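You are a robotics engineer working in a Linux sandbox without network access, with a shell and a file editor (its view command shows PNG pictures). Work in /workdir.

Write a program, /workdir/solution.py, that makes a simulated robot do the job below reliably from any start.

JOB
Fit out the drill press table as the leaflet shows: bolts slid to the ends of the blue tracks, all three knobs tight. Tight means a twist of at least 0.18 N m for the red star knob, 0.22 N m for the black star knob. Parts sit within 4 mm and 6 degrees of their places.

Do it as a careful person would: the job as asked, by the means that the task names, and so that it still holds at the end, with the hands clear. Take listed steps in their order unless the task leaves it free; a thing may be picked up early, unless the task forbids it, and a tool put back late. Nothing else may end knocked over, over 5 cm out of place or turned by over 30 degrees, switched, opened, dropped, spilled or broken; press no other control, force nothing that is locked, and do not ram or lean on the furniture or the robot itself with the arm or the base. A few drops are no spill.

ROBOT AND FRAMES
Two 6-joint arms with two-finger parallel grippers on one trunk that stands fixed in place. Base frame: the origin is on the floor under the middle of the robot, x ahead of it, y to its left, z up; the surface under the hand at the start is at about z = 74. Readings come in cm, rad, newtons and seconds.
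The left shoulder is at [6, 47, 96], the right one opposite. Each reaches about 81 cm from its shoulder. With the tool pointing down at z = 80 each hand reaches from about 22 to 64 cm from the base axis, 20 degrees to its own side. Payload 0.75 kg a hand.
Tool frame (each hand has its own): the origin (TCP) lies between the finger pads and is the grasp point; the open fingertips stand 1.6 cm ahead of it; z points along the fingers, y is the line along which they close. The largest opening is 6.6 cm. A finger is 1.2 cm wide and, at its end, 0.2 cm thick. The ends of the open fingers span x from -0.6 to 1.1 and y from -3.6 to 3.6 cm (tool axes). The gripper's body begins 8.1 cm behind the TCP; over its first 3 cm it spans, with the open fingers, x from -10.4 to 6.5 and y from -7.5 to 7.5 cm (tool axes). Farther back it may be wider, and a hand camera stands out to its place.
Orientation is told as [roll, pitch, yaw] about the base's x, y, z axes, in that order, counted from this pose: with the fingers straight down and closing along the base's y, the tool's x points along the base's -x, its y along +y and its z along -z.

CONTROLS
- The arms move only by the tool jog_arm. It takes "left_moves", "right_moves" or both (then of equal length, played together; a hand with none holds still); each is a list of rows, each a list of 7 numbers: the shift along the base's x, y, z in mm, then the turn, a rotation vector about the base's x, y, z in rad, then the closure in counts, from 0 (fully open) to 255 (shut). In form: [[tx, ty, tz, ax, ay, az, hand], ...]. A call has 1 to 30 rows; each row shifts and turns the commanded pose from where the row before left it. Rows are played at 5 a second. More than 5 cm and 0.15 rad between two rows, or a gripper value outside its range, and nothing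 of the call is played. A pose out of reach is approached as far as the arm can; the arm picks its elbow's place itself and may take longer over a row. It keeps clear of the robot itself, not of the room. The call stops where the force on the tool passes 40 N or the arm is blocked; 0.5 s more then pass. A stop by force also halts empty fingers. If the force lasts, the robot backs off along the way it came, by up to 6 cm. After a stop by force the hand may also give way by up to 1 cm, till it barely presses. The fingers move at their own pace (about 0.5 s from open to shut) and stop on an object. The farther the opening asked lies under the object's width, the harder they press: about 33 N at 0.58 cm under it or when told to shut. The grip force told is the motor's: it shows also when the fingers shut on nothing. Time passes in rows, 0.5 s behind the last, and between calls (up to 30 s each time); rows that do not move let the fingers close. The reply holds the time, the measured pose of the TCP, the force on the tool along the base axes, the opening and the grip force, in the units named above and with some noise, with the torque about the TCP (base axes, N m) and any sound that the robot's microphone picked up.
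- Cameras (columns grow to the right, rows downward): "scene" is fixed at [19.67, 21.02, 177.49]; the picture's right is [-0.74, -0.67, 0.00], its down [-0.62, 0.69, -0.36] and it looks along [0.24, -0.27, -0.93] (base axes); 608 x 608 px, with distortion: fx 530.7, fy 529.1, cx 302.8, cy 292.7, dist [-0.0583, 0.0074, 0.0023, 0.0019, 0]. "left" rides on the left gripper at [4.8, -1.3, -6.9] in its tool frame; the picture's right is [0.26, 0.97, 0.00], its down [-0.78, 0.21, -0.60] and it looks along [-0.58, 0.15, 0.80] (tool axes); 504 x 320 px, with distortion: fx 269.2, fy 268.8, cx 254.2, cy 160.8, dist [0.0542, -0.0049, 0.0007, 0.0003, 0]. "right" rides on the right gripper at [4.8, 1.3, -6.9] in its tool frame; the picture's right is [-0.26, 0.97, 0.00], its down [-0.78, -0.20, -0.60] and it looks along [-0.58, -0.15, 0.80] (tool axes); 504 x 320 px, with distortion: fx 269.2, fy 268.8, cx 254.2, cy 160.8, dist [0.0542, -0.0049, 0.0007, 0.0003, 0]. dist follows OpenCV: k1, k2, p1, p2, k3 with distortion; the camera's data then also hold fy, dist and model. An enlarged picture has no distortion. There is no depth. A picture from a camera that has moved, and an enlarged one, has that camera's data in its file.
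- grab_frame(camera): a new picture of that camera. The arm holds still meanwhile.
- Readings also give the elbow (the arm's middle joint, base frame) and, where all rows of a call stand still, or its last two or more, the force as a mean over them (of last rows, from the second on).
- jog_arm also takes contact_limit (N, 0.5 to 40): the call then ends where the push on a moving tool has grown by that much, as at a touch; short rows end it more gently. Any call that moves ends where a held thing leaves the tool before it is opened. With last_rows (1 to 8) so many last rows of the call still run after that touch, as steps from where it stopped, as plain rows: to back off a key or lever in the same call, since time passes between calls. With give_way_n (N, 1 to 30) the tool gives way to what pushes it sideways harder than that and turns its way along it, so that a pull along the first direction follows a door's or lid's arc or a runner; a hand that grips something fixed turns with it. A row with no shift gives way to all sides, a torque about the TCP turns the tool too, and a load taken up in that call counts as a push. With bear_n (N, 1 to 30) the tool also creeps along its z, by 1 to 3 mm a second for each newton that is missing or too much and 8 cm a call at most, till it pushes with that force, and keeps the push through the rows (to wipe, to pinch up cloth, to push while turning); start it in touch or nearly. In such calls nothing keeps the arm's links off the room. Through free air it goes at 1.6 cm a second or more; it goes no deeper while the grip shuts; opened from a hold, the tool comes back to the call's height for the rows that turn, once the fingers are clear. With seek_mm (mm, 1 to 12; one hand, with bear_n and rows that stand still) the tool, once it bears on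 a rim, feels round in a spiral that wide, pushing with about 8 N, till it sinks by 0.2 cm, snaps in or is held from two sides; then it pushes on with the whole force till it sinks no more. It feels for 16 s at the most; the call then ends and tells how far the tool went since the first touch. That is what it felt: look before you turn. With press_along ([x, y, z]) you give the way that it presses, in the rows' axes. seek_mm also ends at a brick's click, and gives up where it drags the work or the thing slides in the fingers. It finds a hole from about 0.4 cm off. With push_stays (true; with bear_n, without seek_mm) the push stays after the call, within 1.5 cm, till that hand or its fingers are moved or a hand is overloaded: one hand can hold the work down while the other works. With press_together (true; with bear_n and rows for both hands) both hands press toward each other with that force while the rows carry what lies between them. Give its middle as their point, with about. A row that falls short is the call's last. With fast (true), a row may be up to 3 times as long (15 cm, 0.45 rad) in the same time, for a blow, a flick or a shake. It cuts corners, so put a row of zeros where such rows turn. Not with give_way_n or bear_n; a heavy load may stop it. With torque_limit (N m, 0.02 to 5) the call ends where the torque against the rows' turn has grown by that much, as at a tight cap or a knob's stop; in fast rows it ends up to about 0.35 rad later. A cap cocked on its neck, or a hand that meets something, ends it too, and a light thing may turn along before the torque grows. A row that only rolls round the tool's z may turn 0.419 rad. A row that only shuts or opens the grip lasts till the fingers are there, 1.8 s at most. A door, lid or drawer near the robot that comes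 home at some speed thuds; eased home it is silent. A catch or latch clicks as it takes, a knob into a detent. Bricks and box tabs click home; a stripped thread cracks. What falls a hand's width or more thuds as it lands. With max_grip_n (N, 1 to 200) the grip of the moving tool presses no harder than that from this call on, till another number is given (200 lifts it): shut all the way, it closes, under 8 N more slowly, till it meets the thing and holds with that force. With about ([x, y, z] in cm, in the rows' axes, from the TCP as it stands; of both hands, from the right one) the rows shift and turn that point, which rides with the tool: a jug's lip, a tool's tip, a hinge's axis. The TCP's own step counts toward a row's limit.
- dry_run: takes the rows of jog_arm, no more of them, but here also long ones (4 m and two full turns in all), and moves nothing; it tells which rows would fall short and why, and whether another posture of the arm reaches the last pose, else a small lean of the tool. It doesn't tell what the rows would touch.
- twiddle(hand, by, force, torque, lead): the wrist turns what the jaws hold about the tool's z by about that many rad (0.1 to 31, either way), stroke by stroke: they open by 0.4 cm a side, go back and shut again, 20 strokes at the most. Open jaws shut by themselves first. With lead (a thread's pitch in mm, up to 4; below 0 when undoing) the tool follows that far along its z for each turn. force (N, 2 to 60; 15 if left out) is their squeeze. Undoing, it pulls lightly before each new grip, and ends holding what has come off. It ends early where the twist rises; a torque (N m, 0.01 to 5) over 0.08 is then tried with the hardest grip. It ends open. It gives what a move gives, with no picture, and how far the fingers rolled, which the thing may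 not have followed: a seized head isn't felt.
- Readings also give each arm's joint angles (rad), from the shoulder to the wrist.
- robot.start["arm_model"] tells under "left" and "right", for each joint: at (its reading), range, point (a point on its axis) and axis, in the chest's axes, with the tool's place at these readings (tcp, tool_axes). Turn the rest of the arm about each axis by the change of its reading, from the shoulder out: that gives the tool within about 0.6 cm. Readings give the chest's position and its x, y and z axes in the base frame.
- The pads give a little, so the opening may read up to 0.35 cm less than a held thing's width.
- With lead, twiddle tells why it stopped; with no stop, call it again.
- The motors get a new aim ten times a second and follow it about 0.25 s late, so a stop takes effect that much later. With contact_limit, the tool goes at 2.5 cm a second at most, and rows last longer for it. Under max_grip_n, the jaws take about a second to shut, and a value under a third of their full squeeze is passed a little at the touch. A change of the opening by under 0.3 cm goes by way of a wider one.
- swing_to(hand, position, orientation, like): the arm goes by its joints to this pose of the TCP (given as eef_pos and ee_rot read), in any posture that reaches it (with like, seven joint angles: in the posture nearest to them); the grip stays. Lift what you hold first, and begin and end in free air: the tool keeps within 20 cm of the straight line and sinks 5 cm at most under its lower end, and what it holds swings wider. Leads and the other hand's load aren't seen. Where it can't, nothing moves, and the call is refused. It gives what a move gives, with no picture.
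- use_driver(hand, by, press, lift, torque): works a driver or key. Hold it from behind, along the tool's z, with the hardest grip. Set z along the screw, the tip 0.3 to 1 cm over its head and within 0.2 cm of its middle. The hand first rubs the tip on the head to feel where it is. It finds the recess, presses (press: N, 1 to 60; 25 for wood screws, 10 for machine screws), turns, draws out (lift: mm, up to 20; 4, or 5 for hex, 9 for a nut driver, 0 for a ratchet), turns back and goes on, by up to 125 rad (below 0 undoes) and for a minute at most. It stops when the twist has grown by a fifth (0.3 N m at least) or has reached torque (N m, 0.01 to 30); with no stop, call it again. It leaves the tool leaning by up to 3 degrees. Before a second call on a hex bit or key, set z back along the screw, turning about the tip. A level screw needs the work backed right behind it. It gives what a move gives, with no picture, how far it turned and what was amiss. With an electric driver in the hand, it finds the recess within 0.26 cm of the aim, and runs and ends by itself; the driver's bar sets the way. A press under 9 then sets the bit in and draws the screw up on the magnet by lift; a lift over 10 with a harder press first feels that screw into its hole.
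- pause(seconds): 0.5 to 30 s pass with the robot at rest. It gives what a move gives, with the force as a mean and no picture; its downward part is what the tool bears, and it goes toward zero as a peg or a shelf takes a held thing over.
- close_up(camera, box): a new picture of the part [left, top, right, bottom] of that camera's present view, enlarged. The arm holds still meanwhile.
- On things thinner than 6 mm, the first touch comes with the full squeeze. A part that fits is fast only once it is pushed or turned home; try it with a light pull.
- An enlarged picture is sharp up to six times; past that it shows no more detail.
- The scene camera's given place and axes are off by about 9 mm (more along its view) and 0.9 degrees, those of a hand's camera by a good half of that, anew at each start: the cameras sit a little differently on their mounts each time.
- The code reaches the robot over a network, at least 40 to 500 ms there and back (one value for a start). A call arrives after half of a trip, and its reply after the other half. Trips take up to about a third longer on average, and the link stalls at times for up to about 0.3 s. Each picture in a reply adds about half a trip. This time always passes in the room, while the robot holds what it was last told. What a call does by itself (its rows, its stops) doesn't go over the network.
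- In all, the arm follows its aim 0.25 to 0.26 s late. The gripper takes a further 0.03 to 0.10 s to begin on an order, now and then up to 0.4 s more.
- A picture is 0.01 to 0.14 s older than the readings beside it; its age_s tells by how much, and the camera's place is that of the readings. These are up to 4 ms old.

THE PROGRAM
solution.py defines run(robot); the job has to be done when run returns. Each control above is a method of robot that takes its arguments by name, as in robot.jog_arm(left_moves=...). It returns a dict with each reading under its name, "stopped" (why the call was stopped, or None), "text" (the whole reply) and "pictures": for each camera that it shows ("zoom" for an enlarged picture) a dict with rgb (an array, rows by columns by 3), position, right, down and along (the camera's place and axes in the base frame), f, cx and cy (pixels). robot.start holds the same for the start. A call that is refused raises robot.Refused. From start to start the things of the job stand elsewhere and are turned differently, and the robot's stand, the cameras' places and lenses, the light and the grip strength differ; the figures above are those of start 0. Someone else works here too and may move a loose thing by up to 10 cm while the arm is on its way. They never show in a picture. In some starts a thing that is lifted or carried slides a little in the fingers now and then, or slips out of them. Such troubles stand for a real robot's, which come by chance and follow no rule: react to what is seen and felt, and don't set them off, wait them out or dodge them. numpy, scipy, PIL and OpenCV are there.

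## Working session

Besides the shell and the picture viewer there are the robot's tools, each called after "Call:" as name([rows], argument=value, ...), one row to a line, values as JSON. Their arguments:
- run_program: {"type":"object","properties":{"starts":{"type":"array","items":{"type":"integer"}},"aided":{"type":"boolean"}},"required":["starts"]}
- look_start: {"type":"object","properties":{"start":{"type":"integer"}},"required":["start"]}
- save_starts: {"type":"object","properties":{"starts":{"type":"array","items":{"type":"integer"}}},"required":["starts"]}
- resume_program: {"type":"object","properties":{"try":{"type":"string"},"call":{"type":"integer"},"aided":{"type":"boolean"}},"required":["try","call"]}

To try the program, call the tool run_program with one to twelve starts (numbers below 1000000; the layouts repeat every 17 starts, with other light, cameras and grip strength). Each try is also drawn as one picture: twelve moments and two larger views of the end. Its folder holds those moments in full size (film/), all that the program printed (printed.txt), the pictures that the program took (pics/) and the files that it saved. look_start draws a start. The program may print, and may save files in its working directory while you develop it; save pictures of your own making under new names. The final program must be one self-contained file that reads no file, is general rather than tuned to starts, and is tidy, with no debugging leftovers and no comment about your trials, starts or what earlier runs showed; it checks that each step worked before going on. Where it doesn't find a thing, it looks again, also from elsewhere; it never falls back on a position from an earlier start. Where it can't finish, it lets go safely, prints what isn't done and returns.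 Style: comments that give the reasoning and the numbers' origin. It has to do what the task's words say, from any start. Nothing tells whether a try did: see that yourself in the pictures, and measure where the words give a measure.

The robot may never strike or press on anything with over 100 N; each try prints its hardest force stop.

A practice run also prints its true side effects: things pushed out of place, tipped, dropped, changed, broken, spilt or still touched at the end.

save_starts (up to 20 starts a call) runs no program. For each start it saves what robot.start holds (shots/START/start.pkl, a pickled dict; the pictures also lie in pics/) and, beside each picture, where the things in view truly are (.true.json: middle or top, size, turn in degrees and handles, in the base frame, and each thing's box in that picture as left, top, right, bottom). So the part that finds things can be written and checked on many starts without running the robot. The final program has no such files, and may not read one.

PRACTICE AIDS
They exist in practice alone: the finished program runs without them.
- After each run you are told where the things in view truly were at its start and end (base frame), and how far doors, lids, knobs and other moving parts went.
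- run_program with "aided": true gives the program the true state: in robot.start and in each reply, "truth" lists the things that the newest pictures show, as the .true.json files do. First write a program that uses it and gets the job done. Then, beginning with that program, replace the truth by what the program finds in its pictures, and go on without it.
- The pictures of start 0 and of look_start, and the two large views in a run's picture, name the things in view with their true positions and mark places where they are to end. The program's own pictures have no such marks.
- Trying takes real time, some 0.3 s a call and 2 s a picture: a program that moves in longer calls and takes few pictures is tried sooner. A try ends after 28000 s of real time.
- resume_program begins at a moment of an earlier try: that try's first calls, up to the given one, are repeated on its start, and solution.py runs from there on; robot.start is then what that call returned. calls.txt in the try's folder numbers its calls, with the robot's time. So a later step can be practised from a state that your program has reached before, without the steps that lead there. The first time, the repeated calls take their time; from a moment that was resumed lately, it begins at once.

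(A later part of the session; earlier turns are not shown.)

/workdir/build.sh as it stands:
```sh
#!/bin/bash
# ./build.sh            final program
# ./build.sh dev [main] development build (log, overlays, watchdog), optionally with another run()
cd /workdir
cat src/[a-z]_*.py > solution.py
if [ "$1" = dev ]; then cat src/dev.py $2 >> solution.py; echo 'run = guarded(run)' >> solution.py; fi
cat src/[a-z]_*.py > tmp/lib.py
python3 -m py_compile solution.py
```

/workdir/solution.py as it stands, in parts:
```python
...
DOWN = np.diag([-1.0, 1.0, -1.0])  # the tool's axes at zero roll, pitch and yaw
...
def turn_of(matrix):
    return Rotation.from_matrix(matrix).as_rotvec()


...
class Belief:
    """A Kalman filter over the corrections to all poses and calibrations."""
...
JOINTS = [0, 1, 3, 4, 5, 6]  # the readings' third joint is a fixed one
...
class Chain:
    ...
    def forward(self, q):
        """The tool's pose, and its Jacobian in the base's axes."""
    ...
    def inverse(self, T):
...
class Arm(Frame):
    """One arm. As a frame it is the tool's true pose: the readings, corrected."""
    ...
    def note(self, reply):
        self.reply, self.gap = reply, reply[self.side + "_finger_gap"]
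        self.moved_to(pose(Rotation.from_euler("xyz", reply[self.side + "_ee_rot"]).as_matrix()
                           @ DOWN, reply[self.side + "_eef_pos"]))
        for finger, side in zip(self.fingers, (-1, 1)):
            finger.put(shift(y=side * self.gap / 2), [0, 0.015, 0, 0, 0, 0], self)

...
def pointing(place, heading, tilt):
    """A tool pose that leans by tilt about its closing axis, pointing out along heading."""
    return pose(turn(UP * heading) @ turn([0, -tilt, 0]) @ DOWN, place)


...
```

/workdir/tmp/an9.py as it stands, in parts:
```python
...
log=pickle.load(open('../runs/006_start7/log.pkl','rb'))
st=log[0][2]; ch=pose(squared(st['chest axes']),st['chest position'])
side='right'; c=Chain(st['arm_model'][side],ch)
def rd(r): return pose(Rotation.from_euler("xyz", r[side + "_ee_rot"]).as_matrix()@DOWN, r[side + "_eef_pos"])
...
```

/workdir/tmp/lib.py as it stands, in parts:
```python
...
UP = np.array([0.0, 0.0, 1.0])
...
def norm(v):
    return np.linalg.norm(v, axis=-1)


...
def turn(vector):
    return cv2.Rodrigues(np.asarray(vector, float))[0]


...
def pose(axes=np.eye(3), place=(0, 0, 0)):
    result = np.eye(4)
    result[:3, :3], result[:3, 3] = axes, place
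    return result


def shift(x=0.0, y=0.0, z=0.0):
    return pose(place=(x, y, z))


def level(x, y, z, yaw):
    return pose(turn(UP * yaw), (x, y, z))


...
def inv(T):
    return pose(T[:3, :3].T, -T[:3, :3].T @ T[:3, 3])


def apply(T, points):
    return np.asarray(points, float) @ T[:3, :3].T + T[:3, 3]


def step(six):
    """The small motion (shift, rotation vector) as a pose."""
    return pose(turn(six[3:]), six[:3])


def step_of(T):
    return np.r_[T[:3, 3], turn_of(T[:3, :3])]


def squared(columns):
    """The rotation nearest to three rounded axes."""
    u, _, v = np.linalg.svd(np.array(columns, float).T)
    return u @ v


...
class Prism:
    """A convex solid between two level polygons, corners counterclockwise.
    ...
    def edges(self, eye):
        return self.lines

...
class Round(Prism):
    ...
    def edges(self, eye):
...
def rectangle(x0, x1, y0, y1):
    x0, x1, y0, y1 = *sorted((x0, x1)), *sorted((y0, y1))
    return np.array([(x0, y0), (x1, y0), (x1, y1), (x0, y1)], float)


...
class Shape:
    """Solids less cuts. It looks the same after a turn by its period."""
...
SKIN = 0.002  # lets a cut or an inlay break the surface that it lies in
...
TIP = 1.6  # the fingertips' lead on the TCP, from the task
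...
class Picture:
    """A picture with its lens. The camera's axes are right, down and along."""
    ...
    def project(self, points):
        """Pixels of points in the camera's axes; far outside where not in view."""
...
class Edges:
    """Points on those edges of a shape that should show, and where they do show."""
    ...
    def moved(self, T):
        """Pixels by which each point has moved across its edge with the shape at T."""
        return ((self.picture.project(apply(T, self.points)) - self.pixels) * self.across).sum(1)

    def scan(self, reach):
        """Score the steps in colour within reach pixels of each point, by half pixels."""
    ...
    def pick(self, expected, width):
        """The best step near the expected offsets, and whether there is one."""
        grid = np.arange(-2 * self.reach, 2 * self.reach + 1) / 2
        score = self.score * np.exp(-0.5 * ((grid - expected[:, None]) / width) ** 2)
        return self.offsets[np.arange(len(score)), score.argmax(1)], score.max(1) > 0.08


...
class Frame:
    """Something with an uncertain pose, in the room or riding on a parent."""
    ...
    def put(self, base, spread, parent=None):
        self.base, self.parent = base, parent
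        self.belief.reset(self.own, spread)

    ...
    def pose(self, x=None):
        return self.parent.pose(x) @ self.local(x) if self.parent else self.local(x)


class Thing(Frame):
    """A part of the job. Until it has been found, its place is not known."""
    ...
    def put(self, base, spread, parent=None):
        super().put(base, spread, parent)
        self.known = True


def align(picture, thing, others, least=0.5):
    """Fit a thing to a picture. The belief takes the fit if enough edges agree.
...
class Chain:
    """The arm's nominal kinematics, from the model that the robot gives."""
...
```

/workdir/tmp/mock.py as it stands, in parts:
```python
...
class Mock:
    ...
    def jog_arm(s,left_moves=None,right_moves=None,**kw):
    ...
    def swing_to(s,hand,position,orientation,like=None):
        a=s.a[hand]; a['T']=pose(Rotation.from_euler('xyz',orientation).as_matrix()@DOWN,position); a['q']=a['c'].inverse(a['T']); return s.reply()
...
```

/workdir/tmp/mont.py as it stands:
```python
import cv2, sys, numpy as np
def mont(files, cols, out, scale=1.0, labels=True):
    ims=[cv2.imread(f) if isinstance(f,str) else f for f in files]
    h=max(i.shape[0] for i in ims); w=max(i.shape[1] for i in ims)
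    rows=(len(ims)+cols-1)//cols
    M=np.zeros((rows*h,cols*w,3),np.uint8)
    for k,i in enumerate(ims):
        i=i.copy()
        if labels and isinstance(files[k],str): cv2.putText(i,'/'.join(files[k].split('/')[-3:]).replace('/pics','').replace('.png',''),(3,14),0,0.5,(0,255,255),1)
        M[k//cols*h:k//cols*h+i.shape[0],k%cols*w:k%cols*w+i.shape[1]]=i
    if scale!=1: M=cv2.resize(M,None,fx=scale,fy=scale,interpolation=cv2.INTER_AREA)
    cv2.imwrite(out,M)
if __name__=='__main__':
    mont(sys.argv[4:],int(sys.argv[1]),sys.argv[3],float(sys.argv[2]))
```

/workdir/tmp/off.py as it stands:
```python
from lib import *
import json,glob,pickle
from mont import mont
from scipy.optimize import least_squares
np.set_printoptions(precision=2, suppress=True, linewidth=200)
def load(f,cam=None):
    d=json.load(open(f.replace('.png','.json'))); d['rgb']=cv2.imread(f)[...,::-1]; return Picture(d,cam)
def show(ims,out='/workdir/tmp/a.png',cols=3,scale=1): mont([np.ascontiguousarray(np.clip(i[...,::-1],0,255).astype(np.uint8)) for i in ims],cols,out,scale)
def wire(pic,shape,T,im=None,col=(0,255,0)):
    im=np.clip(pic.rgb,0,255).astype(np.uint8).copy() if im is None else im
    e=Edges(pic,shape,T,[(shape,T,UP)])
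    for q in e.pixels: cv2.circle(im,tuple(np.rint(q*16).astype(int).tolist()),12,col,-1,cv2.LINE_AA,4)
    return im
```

```bash
cd /workdir && cat > src/exp7.py <<'E'
def run(robot):
    b = Belief(); arms = Arm(robot, b, 'left'), Arm(robot, b, 'right'); rec = []
    for A, T in zip(arms, (pointing((45, 35, 88), -0.3, 0), pointing((43, -5, 88), 0.8, 0.25))):
        A.note(robot.swing_to(hand=A.side, position=T[:3, 3].tolist(), orientation=Rotation.from_matrix(T[:3, :3] @ DOWN).as_euler('xyz').tolist())); A.command = A.chain.inverse(T)
    def go(d, n=1, tag=0):
        kw = {}
        for A in arms:
            a, c = A.chain.forward(A.command)[0], A.chain.forward(A.command + d)[0]; A.command = A.command + d
            kw[A.side + '_moves'] = [[*(10 * (c[:3, 3] - a[:3, 3])).tolist(), *turn_of(c[:3, :3] @ a[:3, :3].T).tolist(), 0]] + [[0] * 7] * (n - 1)
        r = robot.jog_arm(**kw)
        rec.append((tag, r['t'], [A.command.copy() for A in arms], [np.array(r[A.side + '_joint angles'])[JOINTS] for A in arms]))
    d = np.array([1, 3, 2, 2, 1.5, 1.5]) * 1e-3
    for _ in range(4): go(0 * d)
    for s, n in ((1, 16), (-1, 32), (1, 32)):
        for _ in range(n): go(s * d, 1, 1)
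    for _ in range(8): go(0 * d, 1, 2)
    for s in (-1, 1, -1, 1):
        go(s * 25 * d, 1, 3)
        for _ in range(5): go(0 * d, 1, 3)
        for _ in range(4):
            go(s * 2 * d, 1, 4); go(0 * d, 1, 4)
    pickle.dump(rec, open('rec.pkl', 'wb'))
E
./build.sh dev src/exp7.py && cd tmp/w && timeout 200 python3 -c "
import sys; sys.path[:0]=['/workdir','/workdir/tmp']
import solution,mock
solution.run(mock.Mock(7))" | tail -3
```

```text
AssertionError: [35.664285154188704, 8.58695279836347, 42.711583115198835, -0.007991132420517499, -0.16788144846812525, -0.03783352476553552, 0]

[95 t101 r2] end; pictures 0 cpu 3
```

Call:
run_program(starts=[7], aided=true)

```text
start 7: the program ran to its end; ended at 82 s after 95 calls; force stops 0; side effects: none; picture: runs/007_start7/film.png
truly, at the start (base frame, cm): drill press table middle [53.5, 0.0, 75.2], turned -91.0 degrees; square insert middle [56.0, 41.4, 74.7], turned 128.0 degrees; cherry fence middle [46.3, 20.2, 76.8], turned -170.0 degrees; stop block middle [63.9, 32.2, 75.9], turned 177.0 degrees; track bolt middle [54.0, -21.5, 77.2], turned -72.0 degrees; wide washer middle [57.1, -31.0, 76.3], turned -72.0 degrees; track bolt middle [55.5, -26.2, 77.2], turned -72.0 degrees; wide washer middle [58.6, -35.7, 76.3], turned -72.0 degrees; red star knob middle [40.5, -17.9, 75.1], turned -91.0 degrees; black star knob middle [42.1, -35.0, 75.1], turned -133.0 degrees; black star knob middle [30.6, -30.0, 75.1], turned 142.0 degrees; hardware board middle [56.3, -28.6, 75.1], turned -72.0 degrees
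truly, at the end (base frame, cm): drill press table middle [53.5, 0.0, 75.2], turned -91.0 degrees; square insert middle [56.0, 41.4, 74.7], turned 128.0 degrees; cherry fence middle [46.3, 20.2, 76.8], turned -170.0 degrees; stop block middle [63.9, 32.2, 75.9], turned 177.0 degrees; track bolt middle [54.0, -21.5, 77.2], turned -72.0 degrees; wide washer middle [57.1, -31.0, 76.3], turned -72.0 degrees; track bolt middle [55.5, -26.2, 77.2], turned -72.0 degrees; wide washer middle [58.6, -35.7, 76.3], turned -72.0 degrees; red star knob middle [40.5, -17.9, 75.1], turned -91.0 degrees; black star knob middle [42.1, -35.0, 75.1], turned -133.0 degrees; black star knob middle [30.6, -30.0, 75.1], turned 142.0 degrees; hardware board middle [56.3, -28.6, 75.1], turned -72.0 degrees; fence leaflet middle [79.2, -8.4, 87.3], turned -89.0 degrees
   #1 swing_to stopped=None | 
   #2 swing_to stopped=None | 
Traceback (most recent call last):
  File "solution.py", line 879, in run
    try: main(Dev(robot))
         ~~~~^^^^^^^^^^^^
  File "solution.py", line 901, in run
    go(s * 25 * d, 1, 3)
    ~~^^^^^^^^^^^^^^^^^^
  File "solution.py", line 893, in go
    r = robot.jog_arm(**kw)
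  File "solution.py", line 845, in call
    r = getattr(s.r, name)(**kw); s.keep(name, kw, r); return r
Refused: row 1 steps farther than a row can; nothing moved

[95 t82 r50] end; pictures 0 cpu 1
```

```bash
cd /workdir/tmp && cat > an10.py <<'E'
from off import *
import sys
log=pickle.load(open('../runs/007_start7/log.pkl','rb'))
st=log[0][2]; ch=pose(squared(st['chest axes']),st['chest position'])
ims=[]
for side,k in (('left',1),('right',2)):
    c=Chain(st['arm_model'][side],ch); kw=log[k][1]
    T=pose(Rotation.from_euler('xyz',kw['orientation']).as_matrix()@DOWN,kw['position']); C=[];Q=[]
    for n,kw,r in log[3:]:
        for row in kw[side+'_moves']: T=pose(turn(row[3:6])@T[:3,:3],T[:3,3]+np.array(row[:3])/10)
        C.append(c.inverse(T)); Q.append(np.array(r[side+'_joint angles'])[JOINTS])
    C,Q=np.array(C)*1e3,np.array(Q)*1e3
    for j in range(6):
        im=np.full((300,600,3),255,np.uint8); s=140/(abs(C[:,j]-C[0,j]).max()+6)
        for i in range(len(C)):
            cv2.circle(im,(5+i*6,int(150-s*(C[i,j]-C[0,j]))),1,(0,0,255),-1); cv2.circle(im,(5+i*6,int(150-s*(Q[i,j]-C[0,j]))),2,(255,0,0),-1)
        cv2.putText(im,'%s %d amp %.0f'%(side,j,abs(C[:,j]-C[0,j]).max()),(3,14),0,.5,(0,0,0)); ims.append(im)
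show(ims,cols=3)
E
python3 an10.py
```

```text
(no output)
```

View /workdir/tmp/a.png

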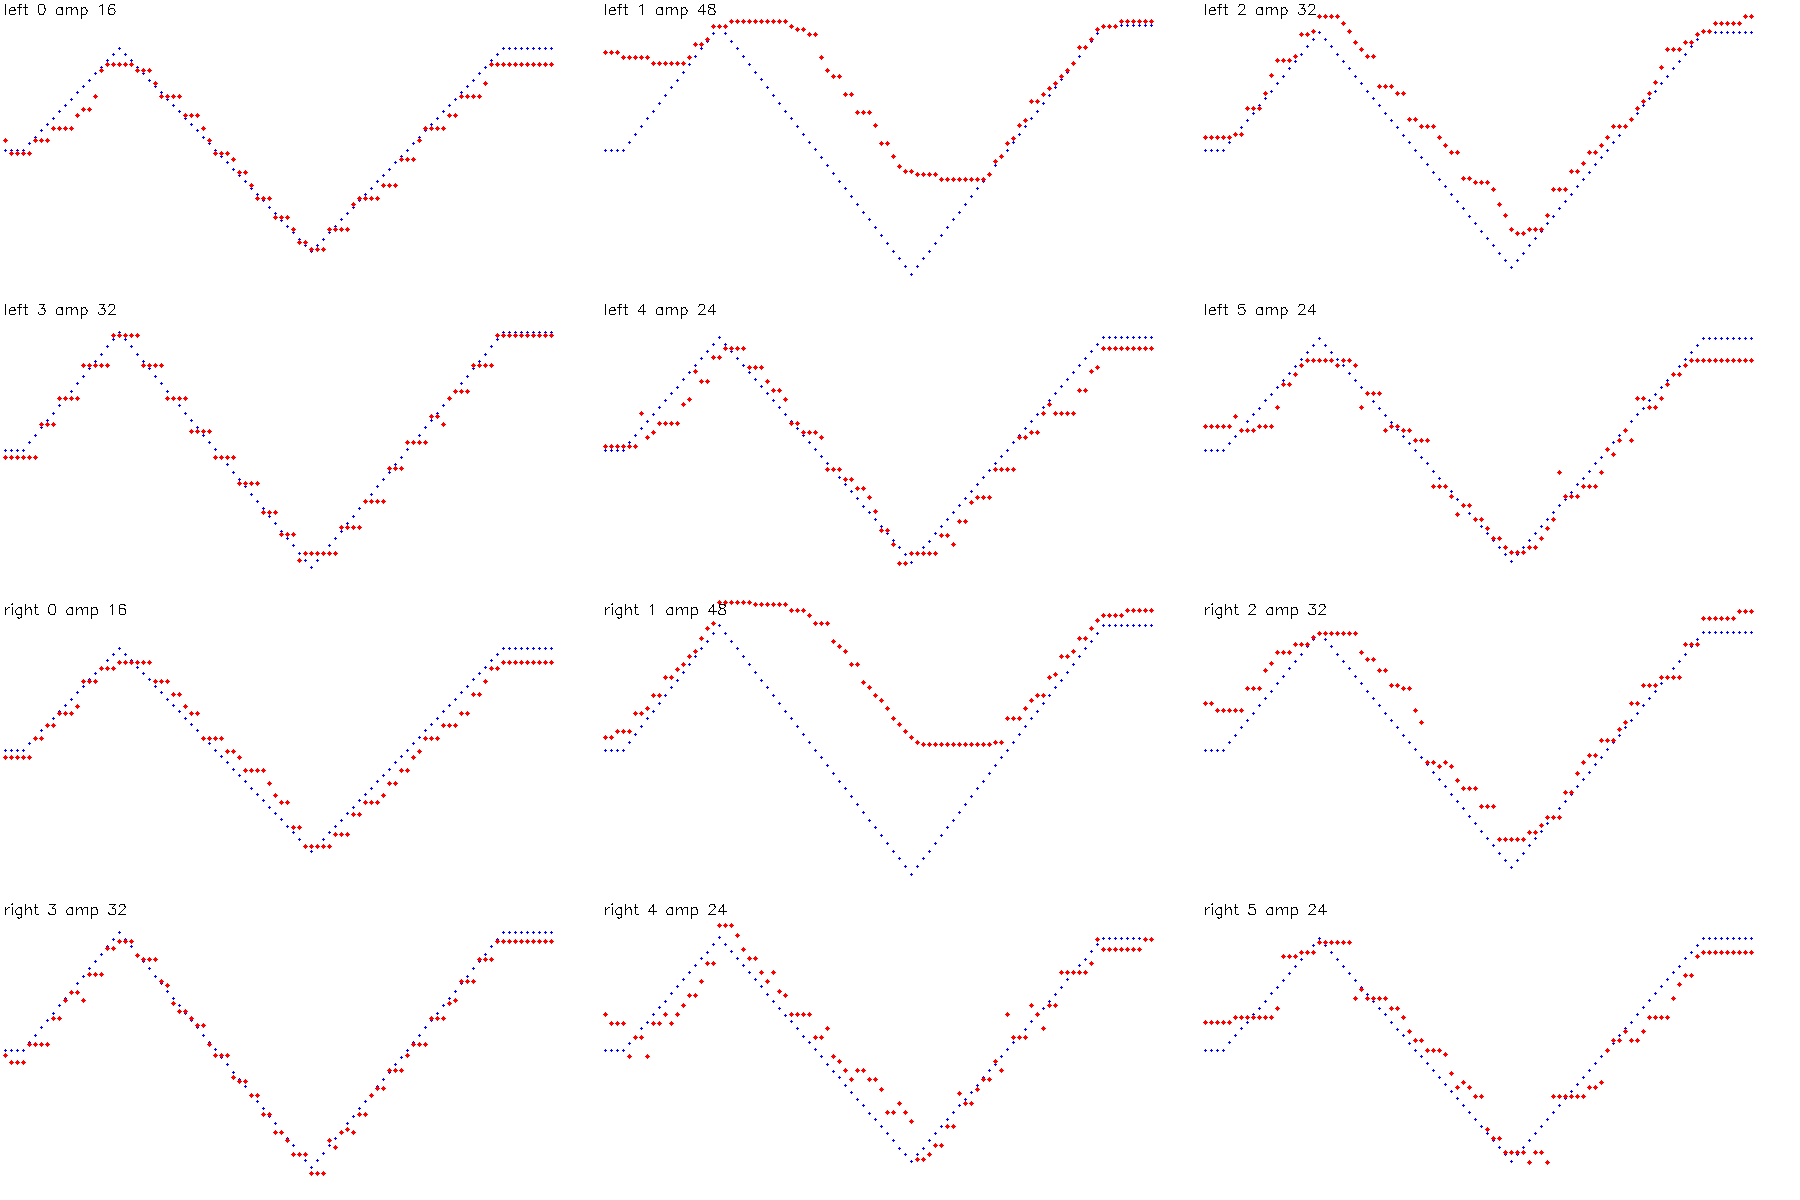

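```bash
cd /workdir
cd tmp && cat > lay.py <<'E'
from off import *
def truth(n):
    out={}
    for c in ('scene','left','right'):
        for t in json.load(open('/workdir/shots/%d/pics/000_%s.true.json'%(n,c)))['things']: out[(t['name'],tuple(t['centre']))]=t
    return list(out.values())
def px(p): p=np.asarray(p,float); return np.rint(np.stack([(70-p[...,1])*3.2,(88-p[...,0])*3.2],-1)).astype(np.int32)
def canvas(n):
    im=np.full((240,450,3),255,np.uint8)
    for s in (47,-47):
        for r in (59.5,70): cv2.circle(im,tuple(px([6,s]).tolist()),int(r*3.2),(200,200,200),1)
    for t in truth(n):
        T=level(*t['centre'],np.radians(t['yaw'])); a,b=t['size'][0]/2,t['size'][1]/2
        col=(255,0,0) if 'red' in t['name'] else (0,0,0) if 'black' in t['name'] else (150,100,0)
        cv2.polylines(im,[px(apply(T,np.c_[rectangle(-a,a,-b,b),np.zeros(4)]))],True,col,1)
        if 'table' in t['name']:
            for x in (-9.5,9.5): cv2.polylines(im,[px(apply(T,[[x,-9.5,0],[x,7,0]]))],False,(0,0,255),2)
    cv2.putText(im,str(n),(3,16),0,.6,(0,0,0)); return im
if __name__=='__main__':
    show([canvas(n) for n in range(17)],cols=4)
    for n in range(17): print(n,[(t['centre'],t['size'],t['yaw'],t['tilt']) for t in truth(n) if 'leaf' in t['name']],set(t['name'] for t in truth(n))-set(t['name'] for t in truth(7)))
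E
python3 lay.py | head -20
```

```text
0 [] set()
1 [] set()
2 [] set()
3 [] set()
4 [] set()
5 [] set()
6 [([76.1, 14.0, 87.3], [42.0, 19.3, 26.5], -88.0, 0)] {'fence leaflet'}
7 [] set()
8 [([74.3, 2.6, 87.3], [42.0, 19.3, 26.5], -84.0, 0)] {'fence leaflet'}
9 [] set()
10 [] set()
11 [] set()
12 [] set()
13 [] set()
14 [] set()
15 [] set()
16 [] set()
```

View /workdir/tmp/a.png

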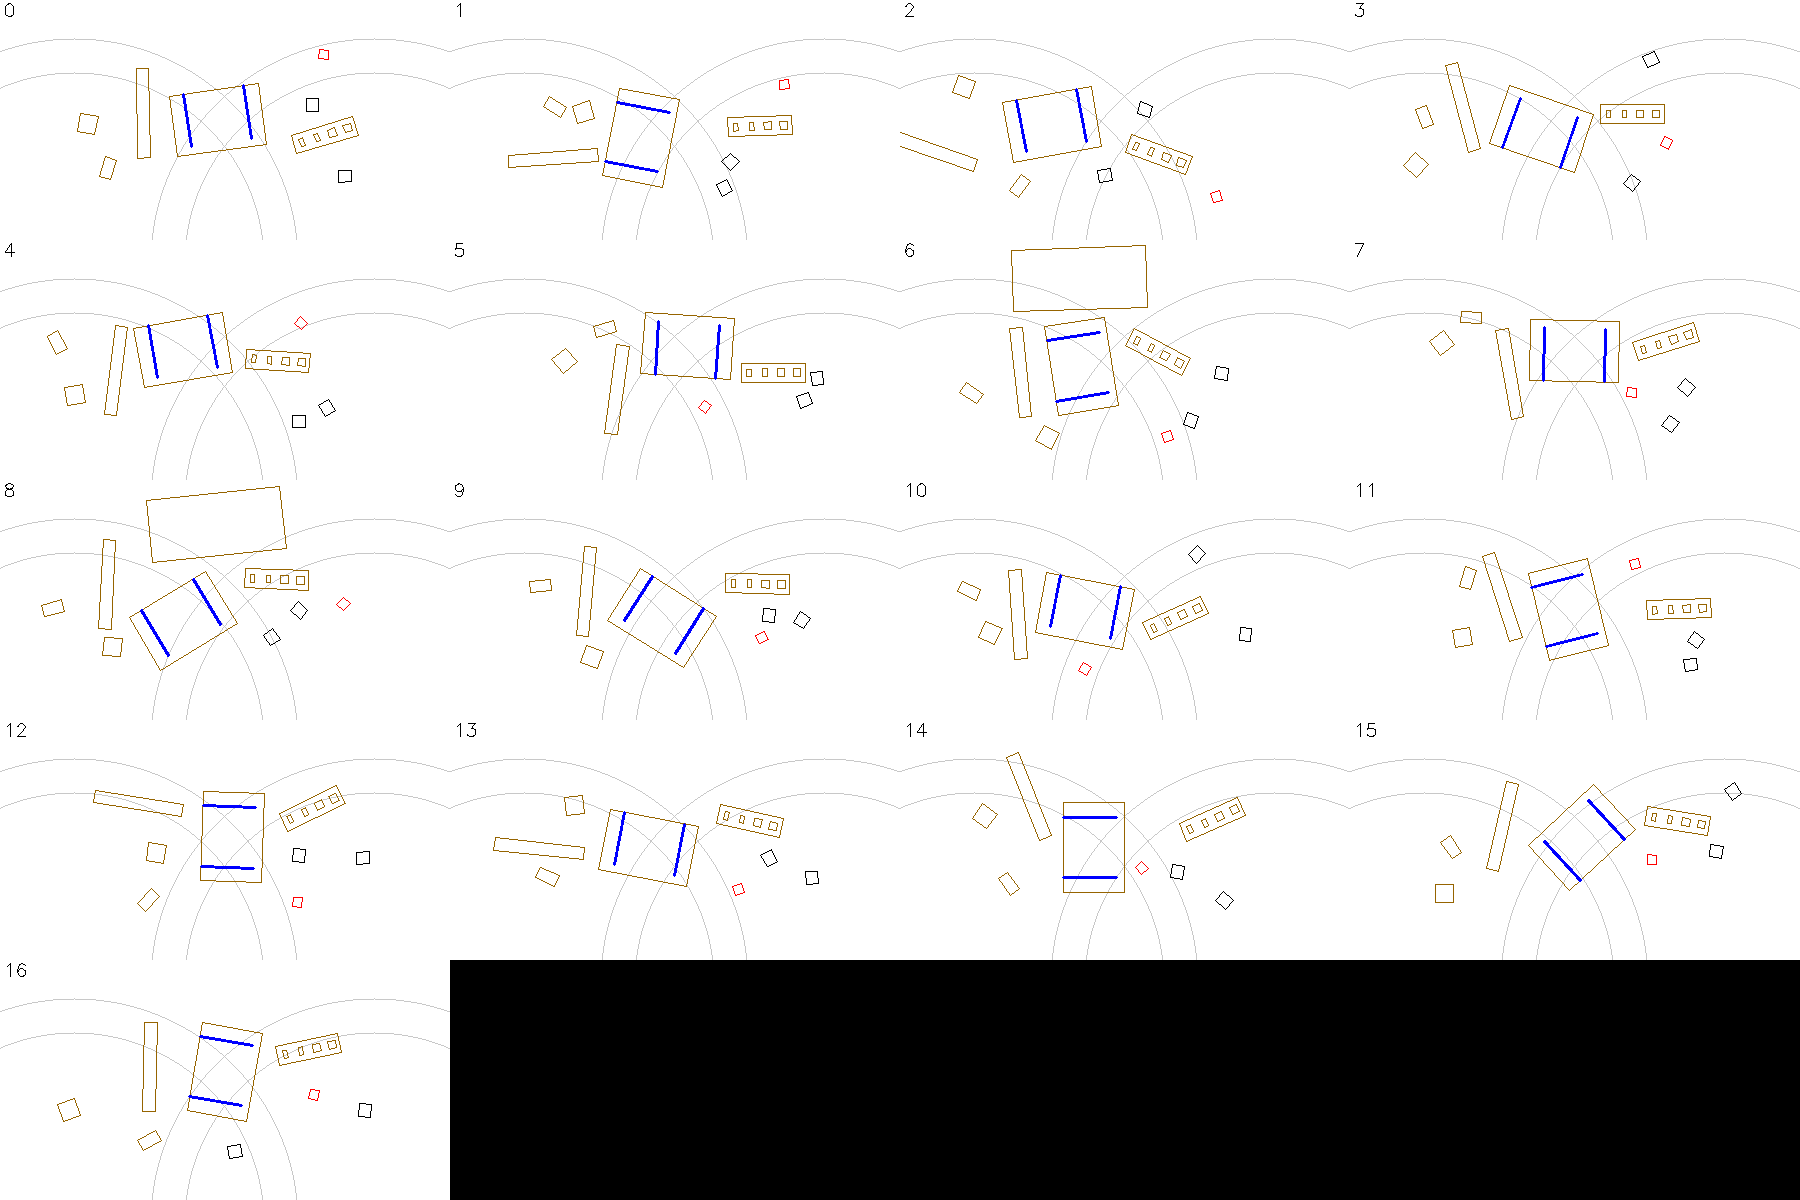

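```bash
cd /workdir/tmp && cat > fit.py <<'E'
from off import *
def lines_of(shape,T): return [l for s in shape.solids if s.sharp for l in s.edges(inv(T)[:3,3])]
def locate(e,lines):
    out=[]
    for p,n in zip(e.points,e.lines):
        l=lines[n]; d=np.diff(l,axis=0); f=np.clip(((p-l[:-1])*d).sum(1)/(d*d).sum(1),0,1); i=norm(l[:-1]+d*f[:,None]-p).argmin(); out.append((n,i,f[i]))
    return out
def fit(build,p,sp,views,nposes,reaches=(12,8,5,3,3),psig=(.3,.3,.3,.03,.03,.03),vis=None):
    """views: (picture, pose index, function(six)->[(key, T in camera)]); build(p)->{key:shape}"""
    p0=p=np.array(p,float); X=np.zeros((nposes,6)); sp=np.array(sp,float)
    for reach in reaches:
        sh=build(p); rows=[]; rhs=[]; W=[]; ims=[]; res=[]
        dsh=[build(p+1e-3*(np.arange(len(p))==k)) for k in range(len(p))]
        for pic,ix,fn in views:
            items=fn(X[ix]); scene=[(sh[k],T,UP) for k,T in items]; im=np.clip(pic.rgb,0,255).astype(np.uint8).copy()
            for j,(k,T) in enumerate(items):
                if k.startswith('_'): continue
                e=Edges(pic,sh[k],T,scene)
                if len(e.points)<3: continue
                r=reach if pic.f[0]>400 else max(3,reach//2)
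                e.scan(r); off,ok=e.pick(np.zeros(len(e.points)),r*.7)
                loc=locate(e,lines_of(sh[k],T)); J=np.zeros((len(off),len(p)+6*nposes))
                for m in range(len(p)):
                    L=lines_of(dsh[m][k],T); L0=lines_of(sh[k],T)
                    pt=lambda L:np.array([L[n][i]*(1-f)+L[n][i+1]*f for n,i,f in loc])
                    J[:,m]=((pic.project(apply(T,pt(L)))-pic.project(apply(T,pt(L0))))*e.across).sum(1)/1e-3
                for m in range(6): J[:,len(p)+6*ix+m]=(e.moved(fn(X[ix]+1e-4*np.eye(6)[m])[j][1])-e.moved(T))/1e-4
                cnt=np.bincount(e.lines,ok)[e.lines]; sig=np.hypot(.25,.01*pic.f[0]/e.depth)
                rows.append(J); rhs.append(off); W.append(np.c_[ok*np.minimum(1,4/(cnt+1e-6))/sig**2,np.maximum(2*sig,r/6)]); res.append((off*e.depth/pic.f[0])[ok])
                for q,o in zip(e.pixels,ok&(abs(off)<2*sig+.3)): cv2.circle(im,tuple(np.rint(q*16).astype(int).tolist()),13,(0,255,0) if o else (255,0,255),-1,cv2.LINE_AA,4)
            ims.append(im)
        J,b,W=np.concatenate(rows),np.concatenate(rhs),np.concatenate(W); pr=1/np.r_[sp,np.tile(psig,nposes)]**2; cur=np.r_[p-p0,X.ravel()]; d=np.zeros(J.shape[1])
        for it in range(8):
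            w=W[:,0]/(1+((b-J@d)/(W[:,1]*(3 if it<2 else 1)))**2); A=J.T@(J*w[:,None])+np.diag(pr); d=np.linalg.solve(A,J.T@(w*b)-pr*cur)
        p=p+d[:len(p)]; X+=d[len(p):].reshape(-1,6)
    np.set_printoptions(precision=3)
    print('p',p,'\n+-',np.sqrt(np.diag(np.linalg.inv(A)))[:len(p)],'median res mm %.3f'%(10*np.median(abs(np.concatenate(res)))))
    return p,X,ims
E
cat > fing2.py <<'E'
from fit import *
def build(p):
    out={}
    for side in (-1,1):
        def sec(z):
            f=(TIP-z)/4
            return rectangle(p[0]+f*p[3],p[1]+f*p[4],0,side*(p[2]+f*p[5]))
        out[str(side)]=Shape([Prism(sec(-1.5),-1.5,p[6],'finger',top=sec(p[6])),Prism(sec(-6),-6,-1.5+SKIN,'finger',top=sec(-1.5+SKIN),sharp=False)])
    return out
views=[];n=0
def add(pic,ix,gap,mount): views.append((pic,ix,lambda x:[(str(s),inv(mount@step(x))@shift(y=s*gap/2)) for s in (-1,1)]))
def mount_of(st,side):
    ch=pose(squared(st['chest axes']),st['chest position']); c=Chain(st['arm_model'][side],ch)
    return inv(c.forward(np.array(st[side+'_joint angles'])[JOINTS])[0])@Picture(st['pictures'][side],None).read
if __name__=='__main__':
  for s in range(17):
    st=pickle.load(open('../shots/%d/start.pkl'%s,'rb'))
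    for side in ('left','right'): add(Picture(st['pictures'][side],None),n,6.6,mount_of(st,side)); n+=1
  st=pickle.load(open('../shots/7/start.pkl','rb'))
  for f in ('116','130','137'): pass
  add(load('../runs/006_start7/pics/116_left.png'),14,3.49,mount_of(st,'left'))
  p,X,ims=fit(build,[-.3,.8,.15,-1.5,1.5,2,1.6],[.3,.3,.2,1,1,1,.01],views,n,reaches=(40,30,20,12,8,6),psig=(.4,.4,.4,.007,.007,.007))
  print(X.mean(0),X.std(0)); show(ims[:10]+ims[-2:],cols=3)
E
python3 fing2.py
```

```text
p [ 0.169  1.075 -0.241 -0.985  1.284  0.154  1.588] 
+- [0.067 0.066 0.006 0.028 0.007 0.014 0.01 ] median res mm 0.064
[-0.01  -0.222  0.442  0.003  0.003  0.001] [0.35  0.251 0.61  0.009 0.007 0.012]
```

View /workdir/tmp/a.png

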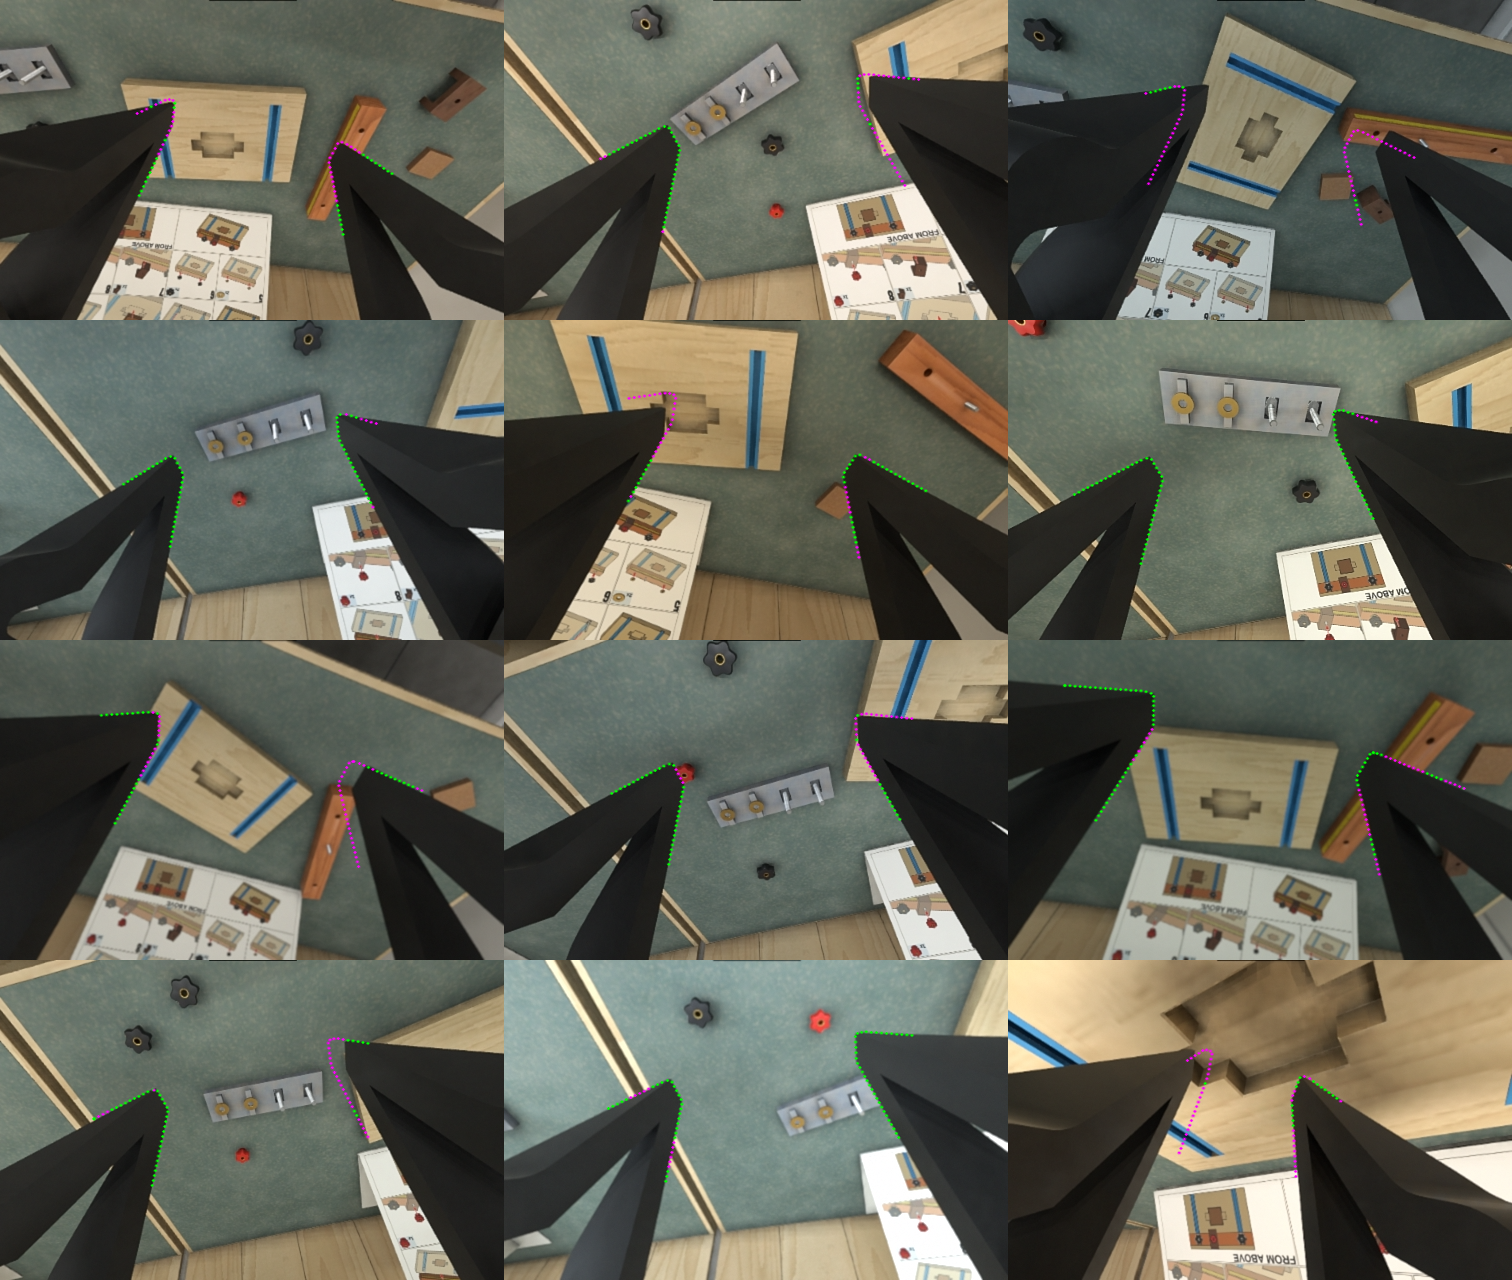

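```bash
cd /workdir/tmp && cat > fing3.py <<'E'
from fing2 import *
p=[-.25,.75,.15,-1.0,1.1,.6,1.6]; sh=build(p); views.clear(); n=0; mounts=[]
def seed(pics,mount):
    b=Belief(); cam=Frame(b,mount,[.4]*3+[.007]*3); out=[]
    for pic,gap in pics:
        pic.camera=cam; fs=[Thing(b,'f',sh[str(s)]) for s in (-1,1)]
        for f,s in zip(fs,(-1,1)): f.put(shift(y=s*gap/2),[.02,.03,.02,.01,.01,.01])
        out+=[align(pic,f,fs,.3) for f in fs]
    return cam.pose(),out
sets=[]
for s in (7,5,24):
    log=pickle.load(open('../runs/005_start%d/log.pkl'%s,'rb')) if glob.glob('../runs/005_start%d/log.pkl'%s) else None
    fs=sorted(glob.glob('../runs/005_start%d/pics/*.png'%s)); print([f[-13:-4] for f in fs[:14]], log is not None)
for s in range(17):
    st=pickle.load(open('../shots/%d/start.pkl'%s,'rb'))
    for side in ('left','right'): sets.append(([(Picture(st['pictures'][side],None),6.6)],mount_of(st,side)))
st=pickle.load(open('../shots/7/start.pkl','rb'))
sets[14][0].append((load('../runs/006_start7/pics/116_left.png'),3.49))
pickle.dump(sets,open('sets.pkl','wb'))
E
python3 fing3.py; cat fing.py | head -30
```

```text
['/000_left', '000_right', '000_scene', '004_scene', '006_right', '009_right', '011_right', '013_right', '016_right', '018_right', '020_right', '023_right', '025_right', '027_right'] False
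['/000_left', '000_right', '000_scene', '005_scene', '007_right', '010_right', '012_right', '014_right', '017_right', '019_right', '021_right', '024_right', '026_right', '029_right'] False
['/000_left', '000_right', '000_scene', '005_scene', '007_right', '010_right', '012_right', '015_right', '017_right', '020_right', '022_right', '025_right', '027_right', '029_right'] False
from off import *
# triangulate finger corners picked by hand, start 7 zooms 065 (6.6) and 071 (g=200)
d='/workdir/runs/005_start7/pics/'; X=pickle.load(open('cal.pkl','rb'))[1]@step(np.array([-.37,.05,.8,-.002,.005,.003]))
print(X)
a,b=load(d+'065_zoom.png'),load(d+'071_zoom.png'); g2=6.6*(1-200/255)
def ray(p,uv): return X[:3,:3]@np.r_[(np.array(uv)-p.centre)/p.f,1]
for nm,s,u1,u2 in [('A-',-1,(47,176),(196,138)),('B-',-1,(72,222),(214,191)),('A+',1,(456,71),(283,114)),('B+',1,(456,132),(294,170))]:
    r1,r2=ray(a,u1),ray(b,u2); o1=X[:3,3]-[0,s*3.3,0]; o2=X[:3,3]-[0,s*g2/2,0]
    t=np.linalg.lstsq(np.c_[r1,-r2],o2-o1,rcond=None)[0]; print(nm,o1+t[0]*r1,o2+t[1]*r2)
ims=[]
for f,g in (('064_right',6.6),('070_right',g2),('073_right',0),('065_zoom',6.6),('071_zoom',g2),('074_zoom',0)):
    p=load(d+f+'.png'); p.rgb=255*(p.rgb/255)**.6; im=None
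    for s in(-1,1): im=wire(p,FINGERS[s],inv(X)@shift(y=s*g/2),im)
    ims.append(im)
show(ims)
```

```bash
cd /workdir/tmp && ls ../runs/005_start{5,24}/pics | grep -B1 zoom.png | grep png | tr '\n' ' '; cat >> fing3.py <<'E'
G=[6.6,6.6*(1-110/255),6.6*(1-200/255)]
for s in (7,5,24):
    fs=sorted(glob.glob('../runs/005_start%d/pics/*.png'%s)); z=[i for i,f in enumerate(fs) if 'zoom' in f][-4:-1]
    st=pickle.load(open('../shots/7/start.pkl','rb'))
    sets.append(([(load(fs[i+k]),g) for i,g in zip(z,G) for k in (-1,0)],mount_of(st,'right')))
for rep in range(2):
    views.clear(); n=0; sh=build(p); D=[]
    for pics,mount in sets:
        M,o=seed(pics,mount)
        if min(o[:2])<.4: print('skip',o[:2]); continue
        for pic,g in pics: add(pic,n,g,mount)
        D.append(step_of(inv(mount)@M)); n+=1
    p,X,ims=fit(build,p,[.3,.3,.1,1,1,1,.01],views,n,reaches=(12,8,6,4),psig=(.4,.4,.4,.007,.007,.007),X0=np.array(D))
print(X.mean(0),X.std(0)); show(ims[:6]+ims[-6:],cols=3)
E
sed -i 's/,vis=None):/,X0=None):/; s/X=np.zeros((nposes,6)); sp/X=np.zeros((nposes,6)) if X0 is None else X0.copy(); sp/' fit.py; python3 fing3.py | tail -12
```

```text
068_zoom.png 072_zoom.png 075_zoom.png 079_zoom.png 080_zoom.png 085_zoom.png 091_zoom.png 067_zoom.png 071_zoom.png 074_zoom.png 077_zoom.png 078_zoom.png 083_zoom.png 089_zoom.png skip [np.float64(0.11428571428571428), np.float64(0.7142857142857143)]
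skip [np.float64(0.23076923076923078), np.float64(0.9230769230769231)]
skip [np.float64(0.23076923076923078), np.float64(0.3902439024390244)]
skip [np.float64(1.0), np.float64(0.39473684210526316)]
skip [np.float64(0.9024390243902439), np.float64(0.21739130434782608)]
skip [np.float64(0.2564102564102564), np.float64(0.3902439024390244)]
skip [np.float64(0.0), np.float64(0.1276595744680851)]
skip [np.float64(0.0), np.float64(0.0)]
skip [np.float64(0.0), np.float64(0.06976744186046512)]
p [-0.116  0.882  0.149 -0.718  0.994  1.122  1.598] 
+- [0.085 0.085 0.011 0.013 0.02  0.059 0.01 ] median res mm 0.042
[0.029 0.016 0.107 0.003 0.004 0.003] [0.404 0.242 0.636 0.006 0.014 0.006]
```

View /workdir/tmp/a.png

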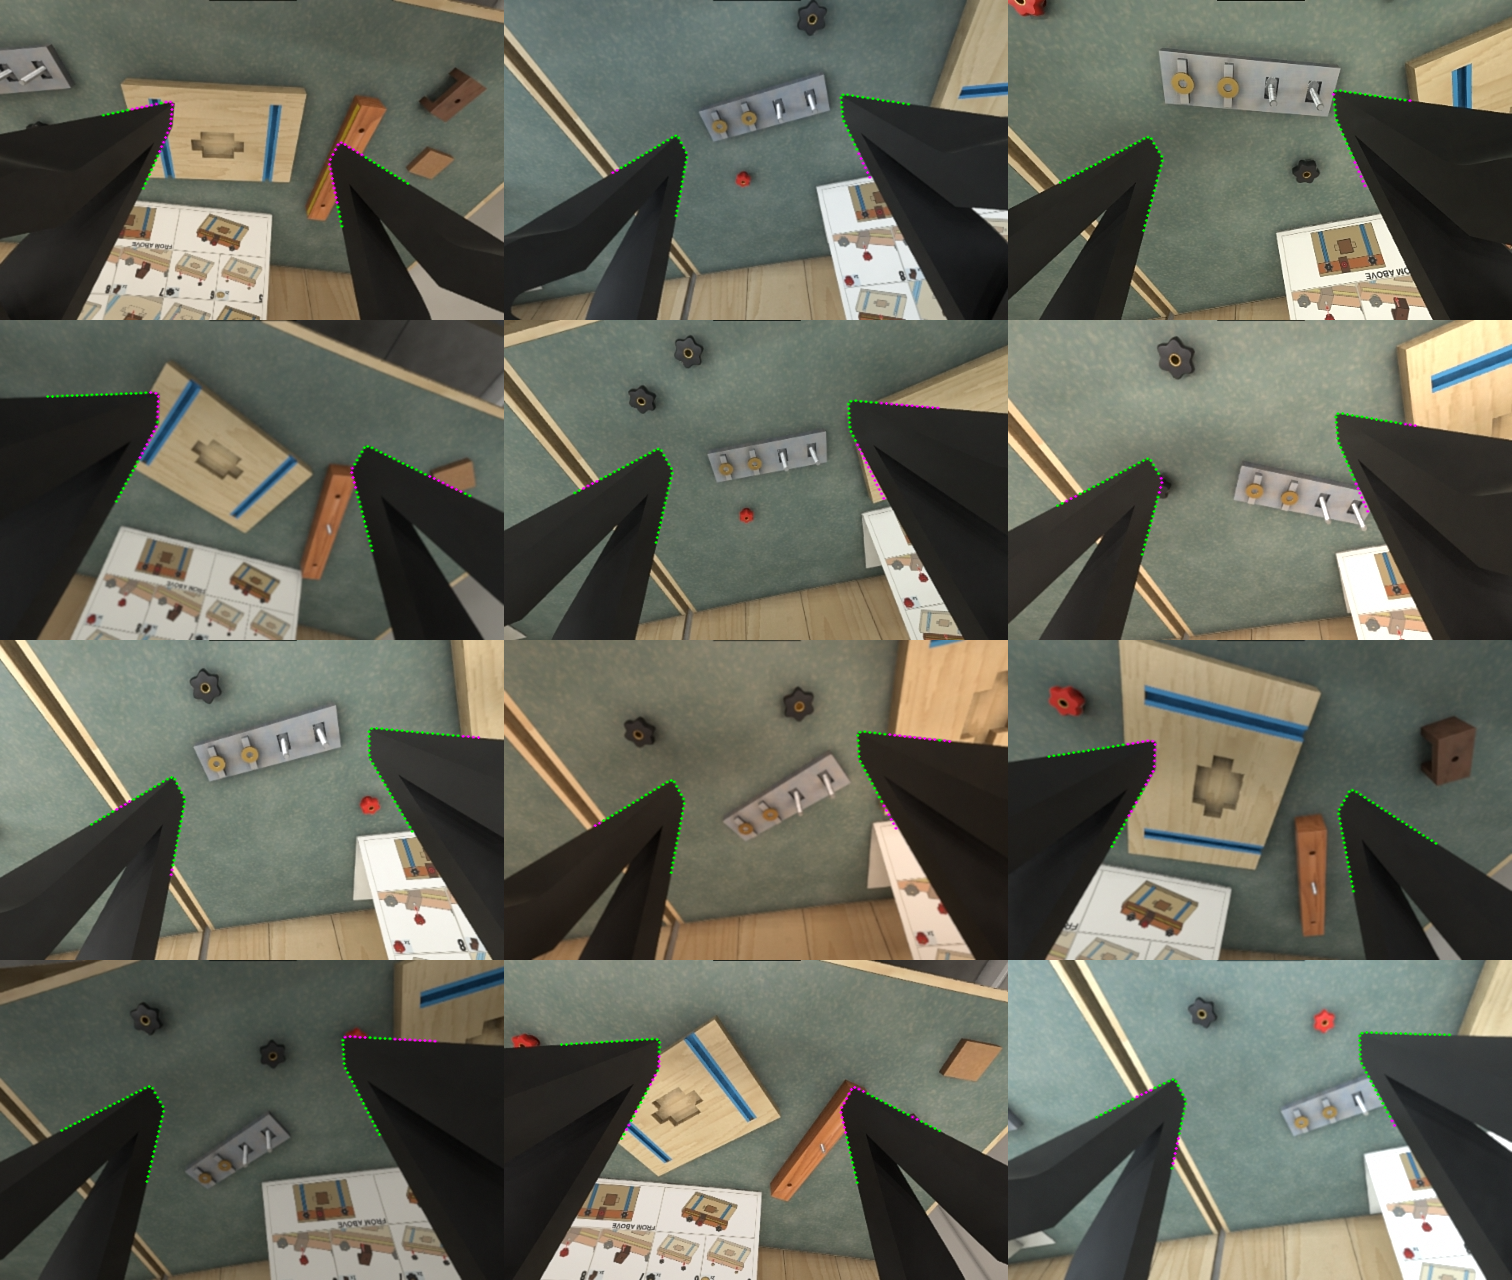

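```bash
cd /workdir/tmp && sed -i "s/if 'zoom' in f\]\[-4:-1\]/if 'zoom' in f][:3]/; s/show(ims\[:6\]+ims\[-6:\],cols=3)/show(ims[-18:-6],cols=3,scale=.9); print(X[-3:])/" fing3.py; python3 fing3.py | tail -6
```

```text
p [-0.096  0.904  0.147 -0.716  0.895  1.473  1.597] 
+- [0.078 0.078 0.007 0.011 0.011 0.027 0.01 ] median res mm 0.056
[-0.018 -0.043  0.158  0.003  0.002  0.003] [0.434 0.251 0.604 0.005 0.014 0.005]
[[-0.453  0.078  0.812  0.003  0.001  0.01 ]
 [ 0.071 -0.244  0.647  0.002 -0.01   0.002]
 [ 0.068 -0.263  0.147  0.018  0.013  0.003]]
```

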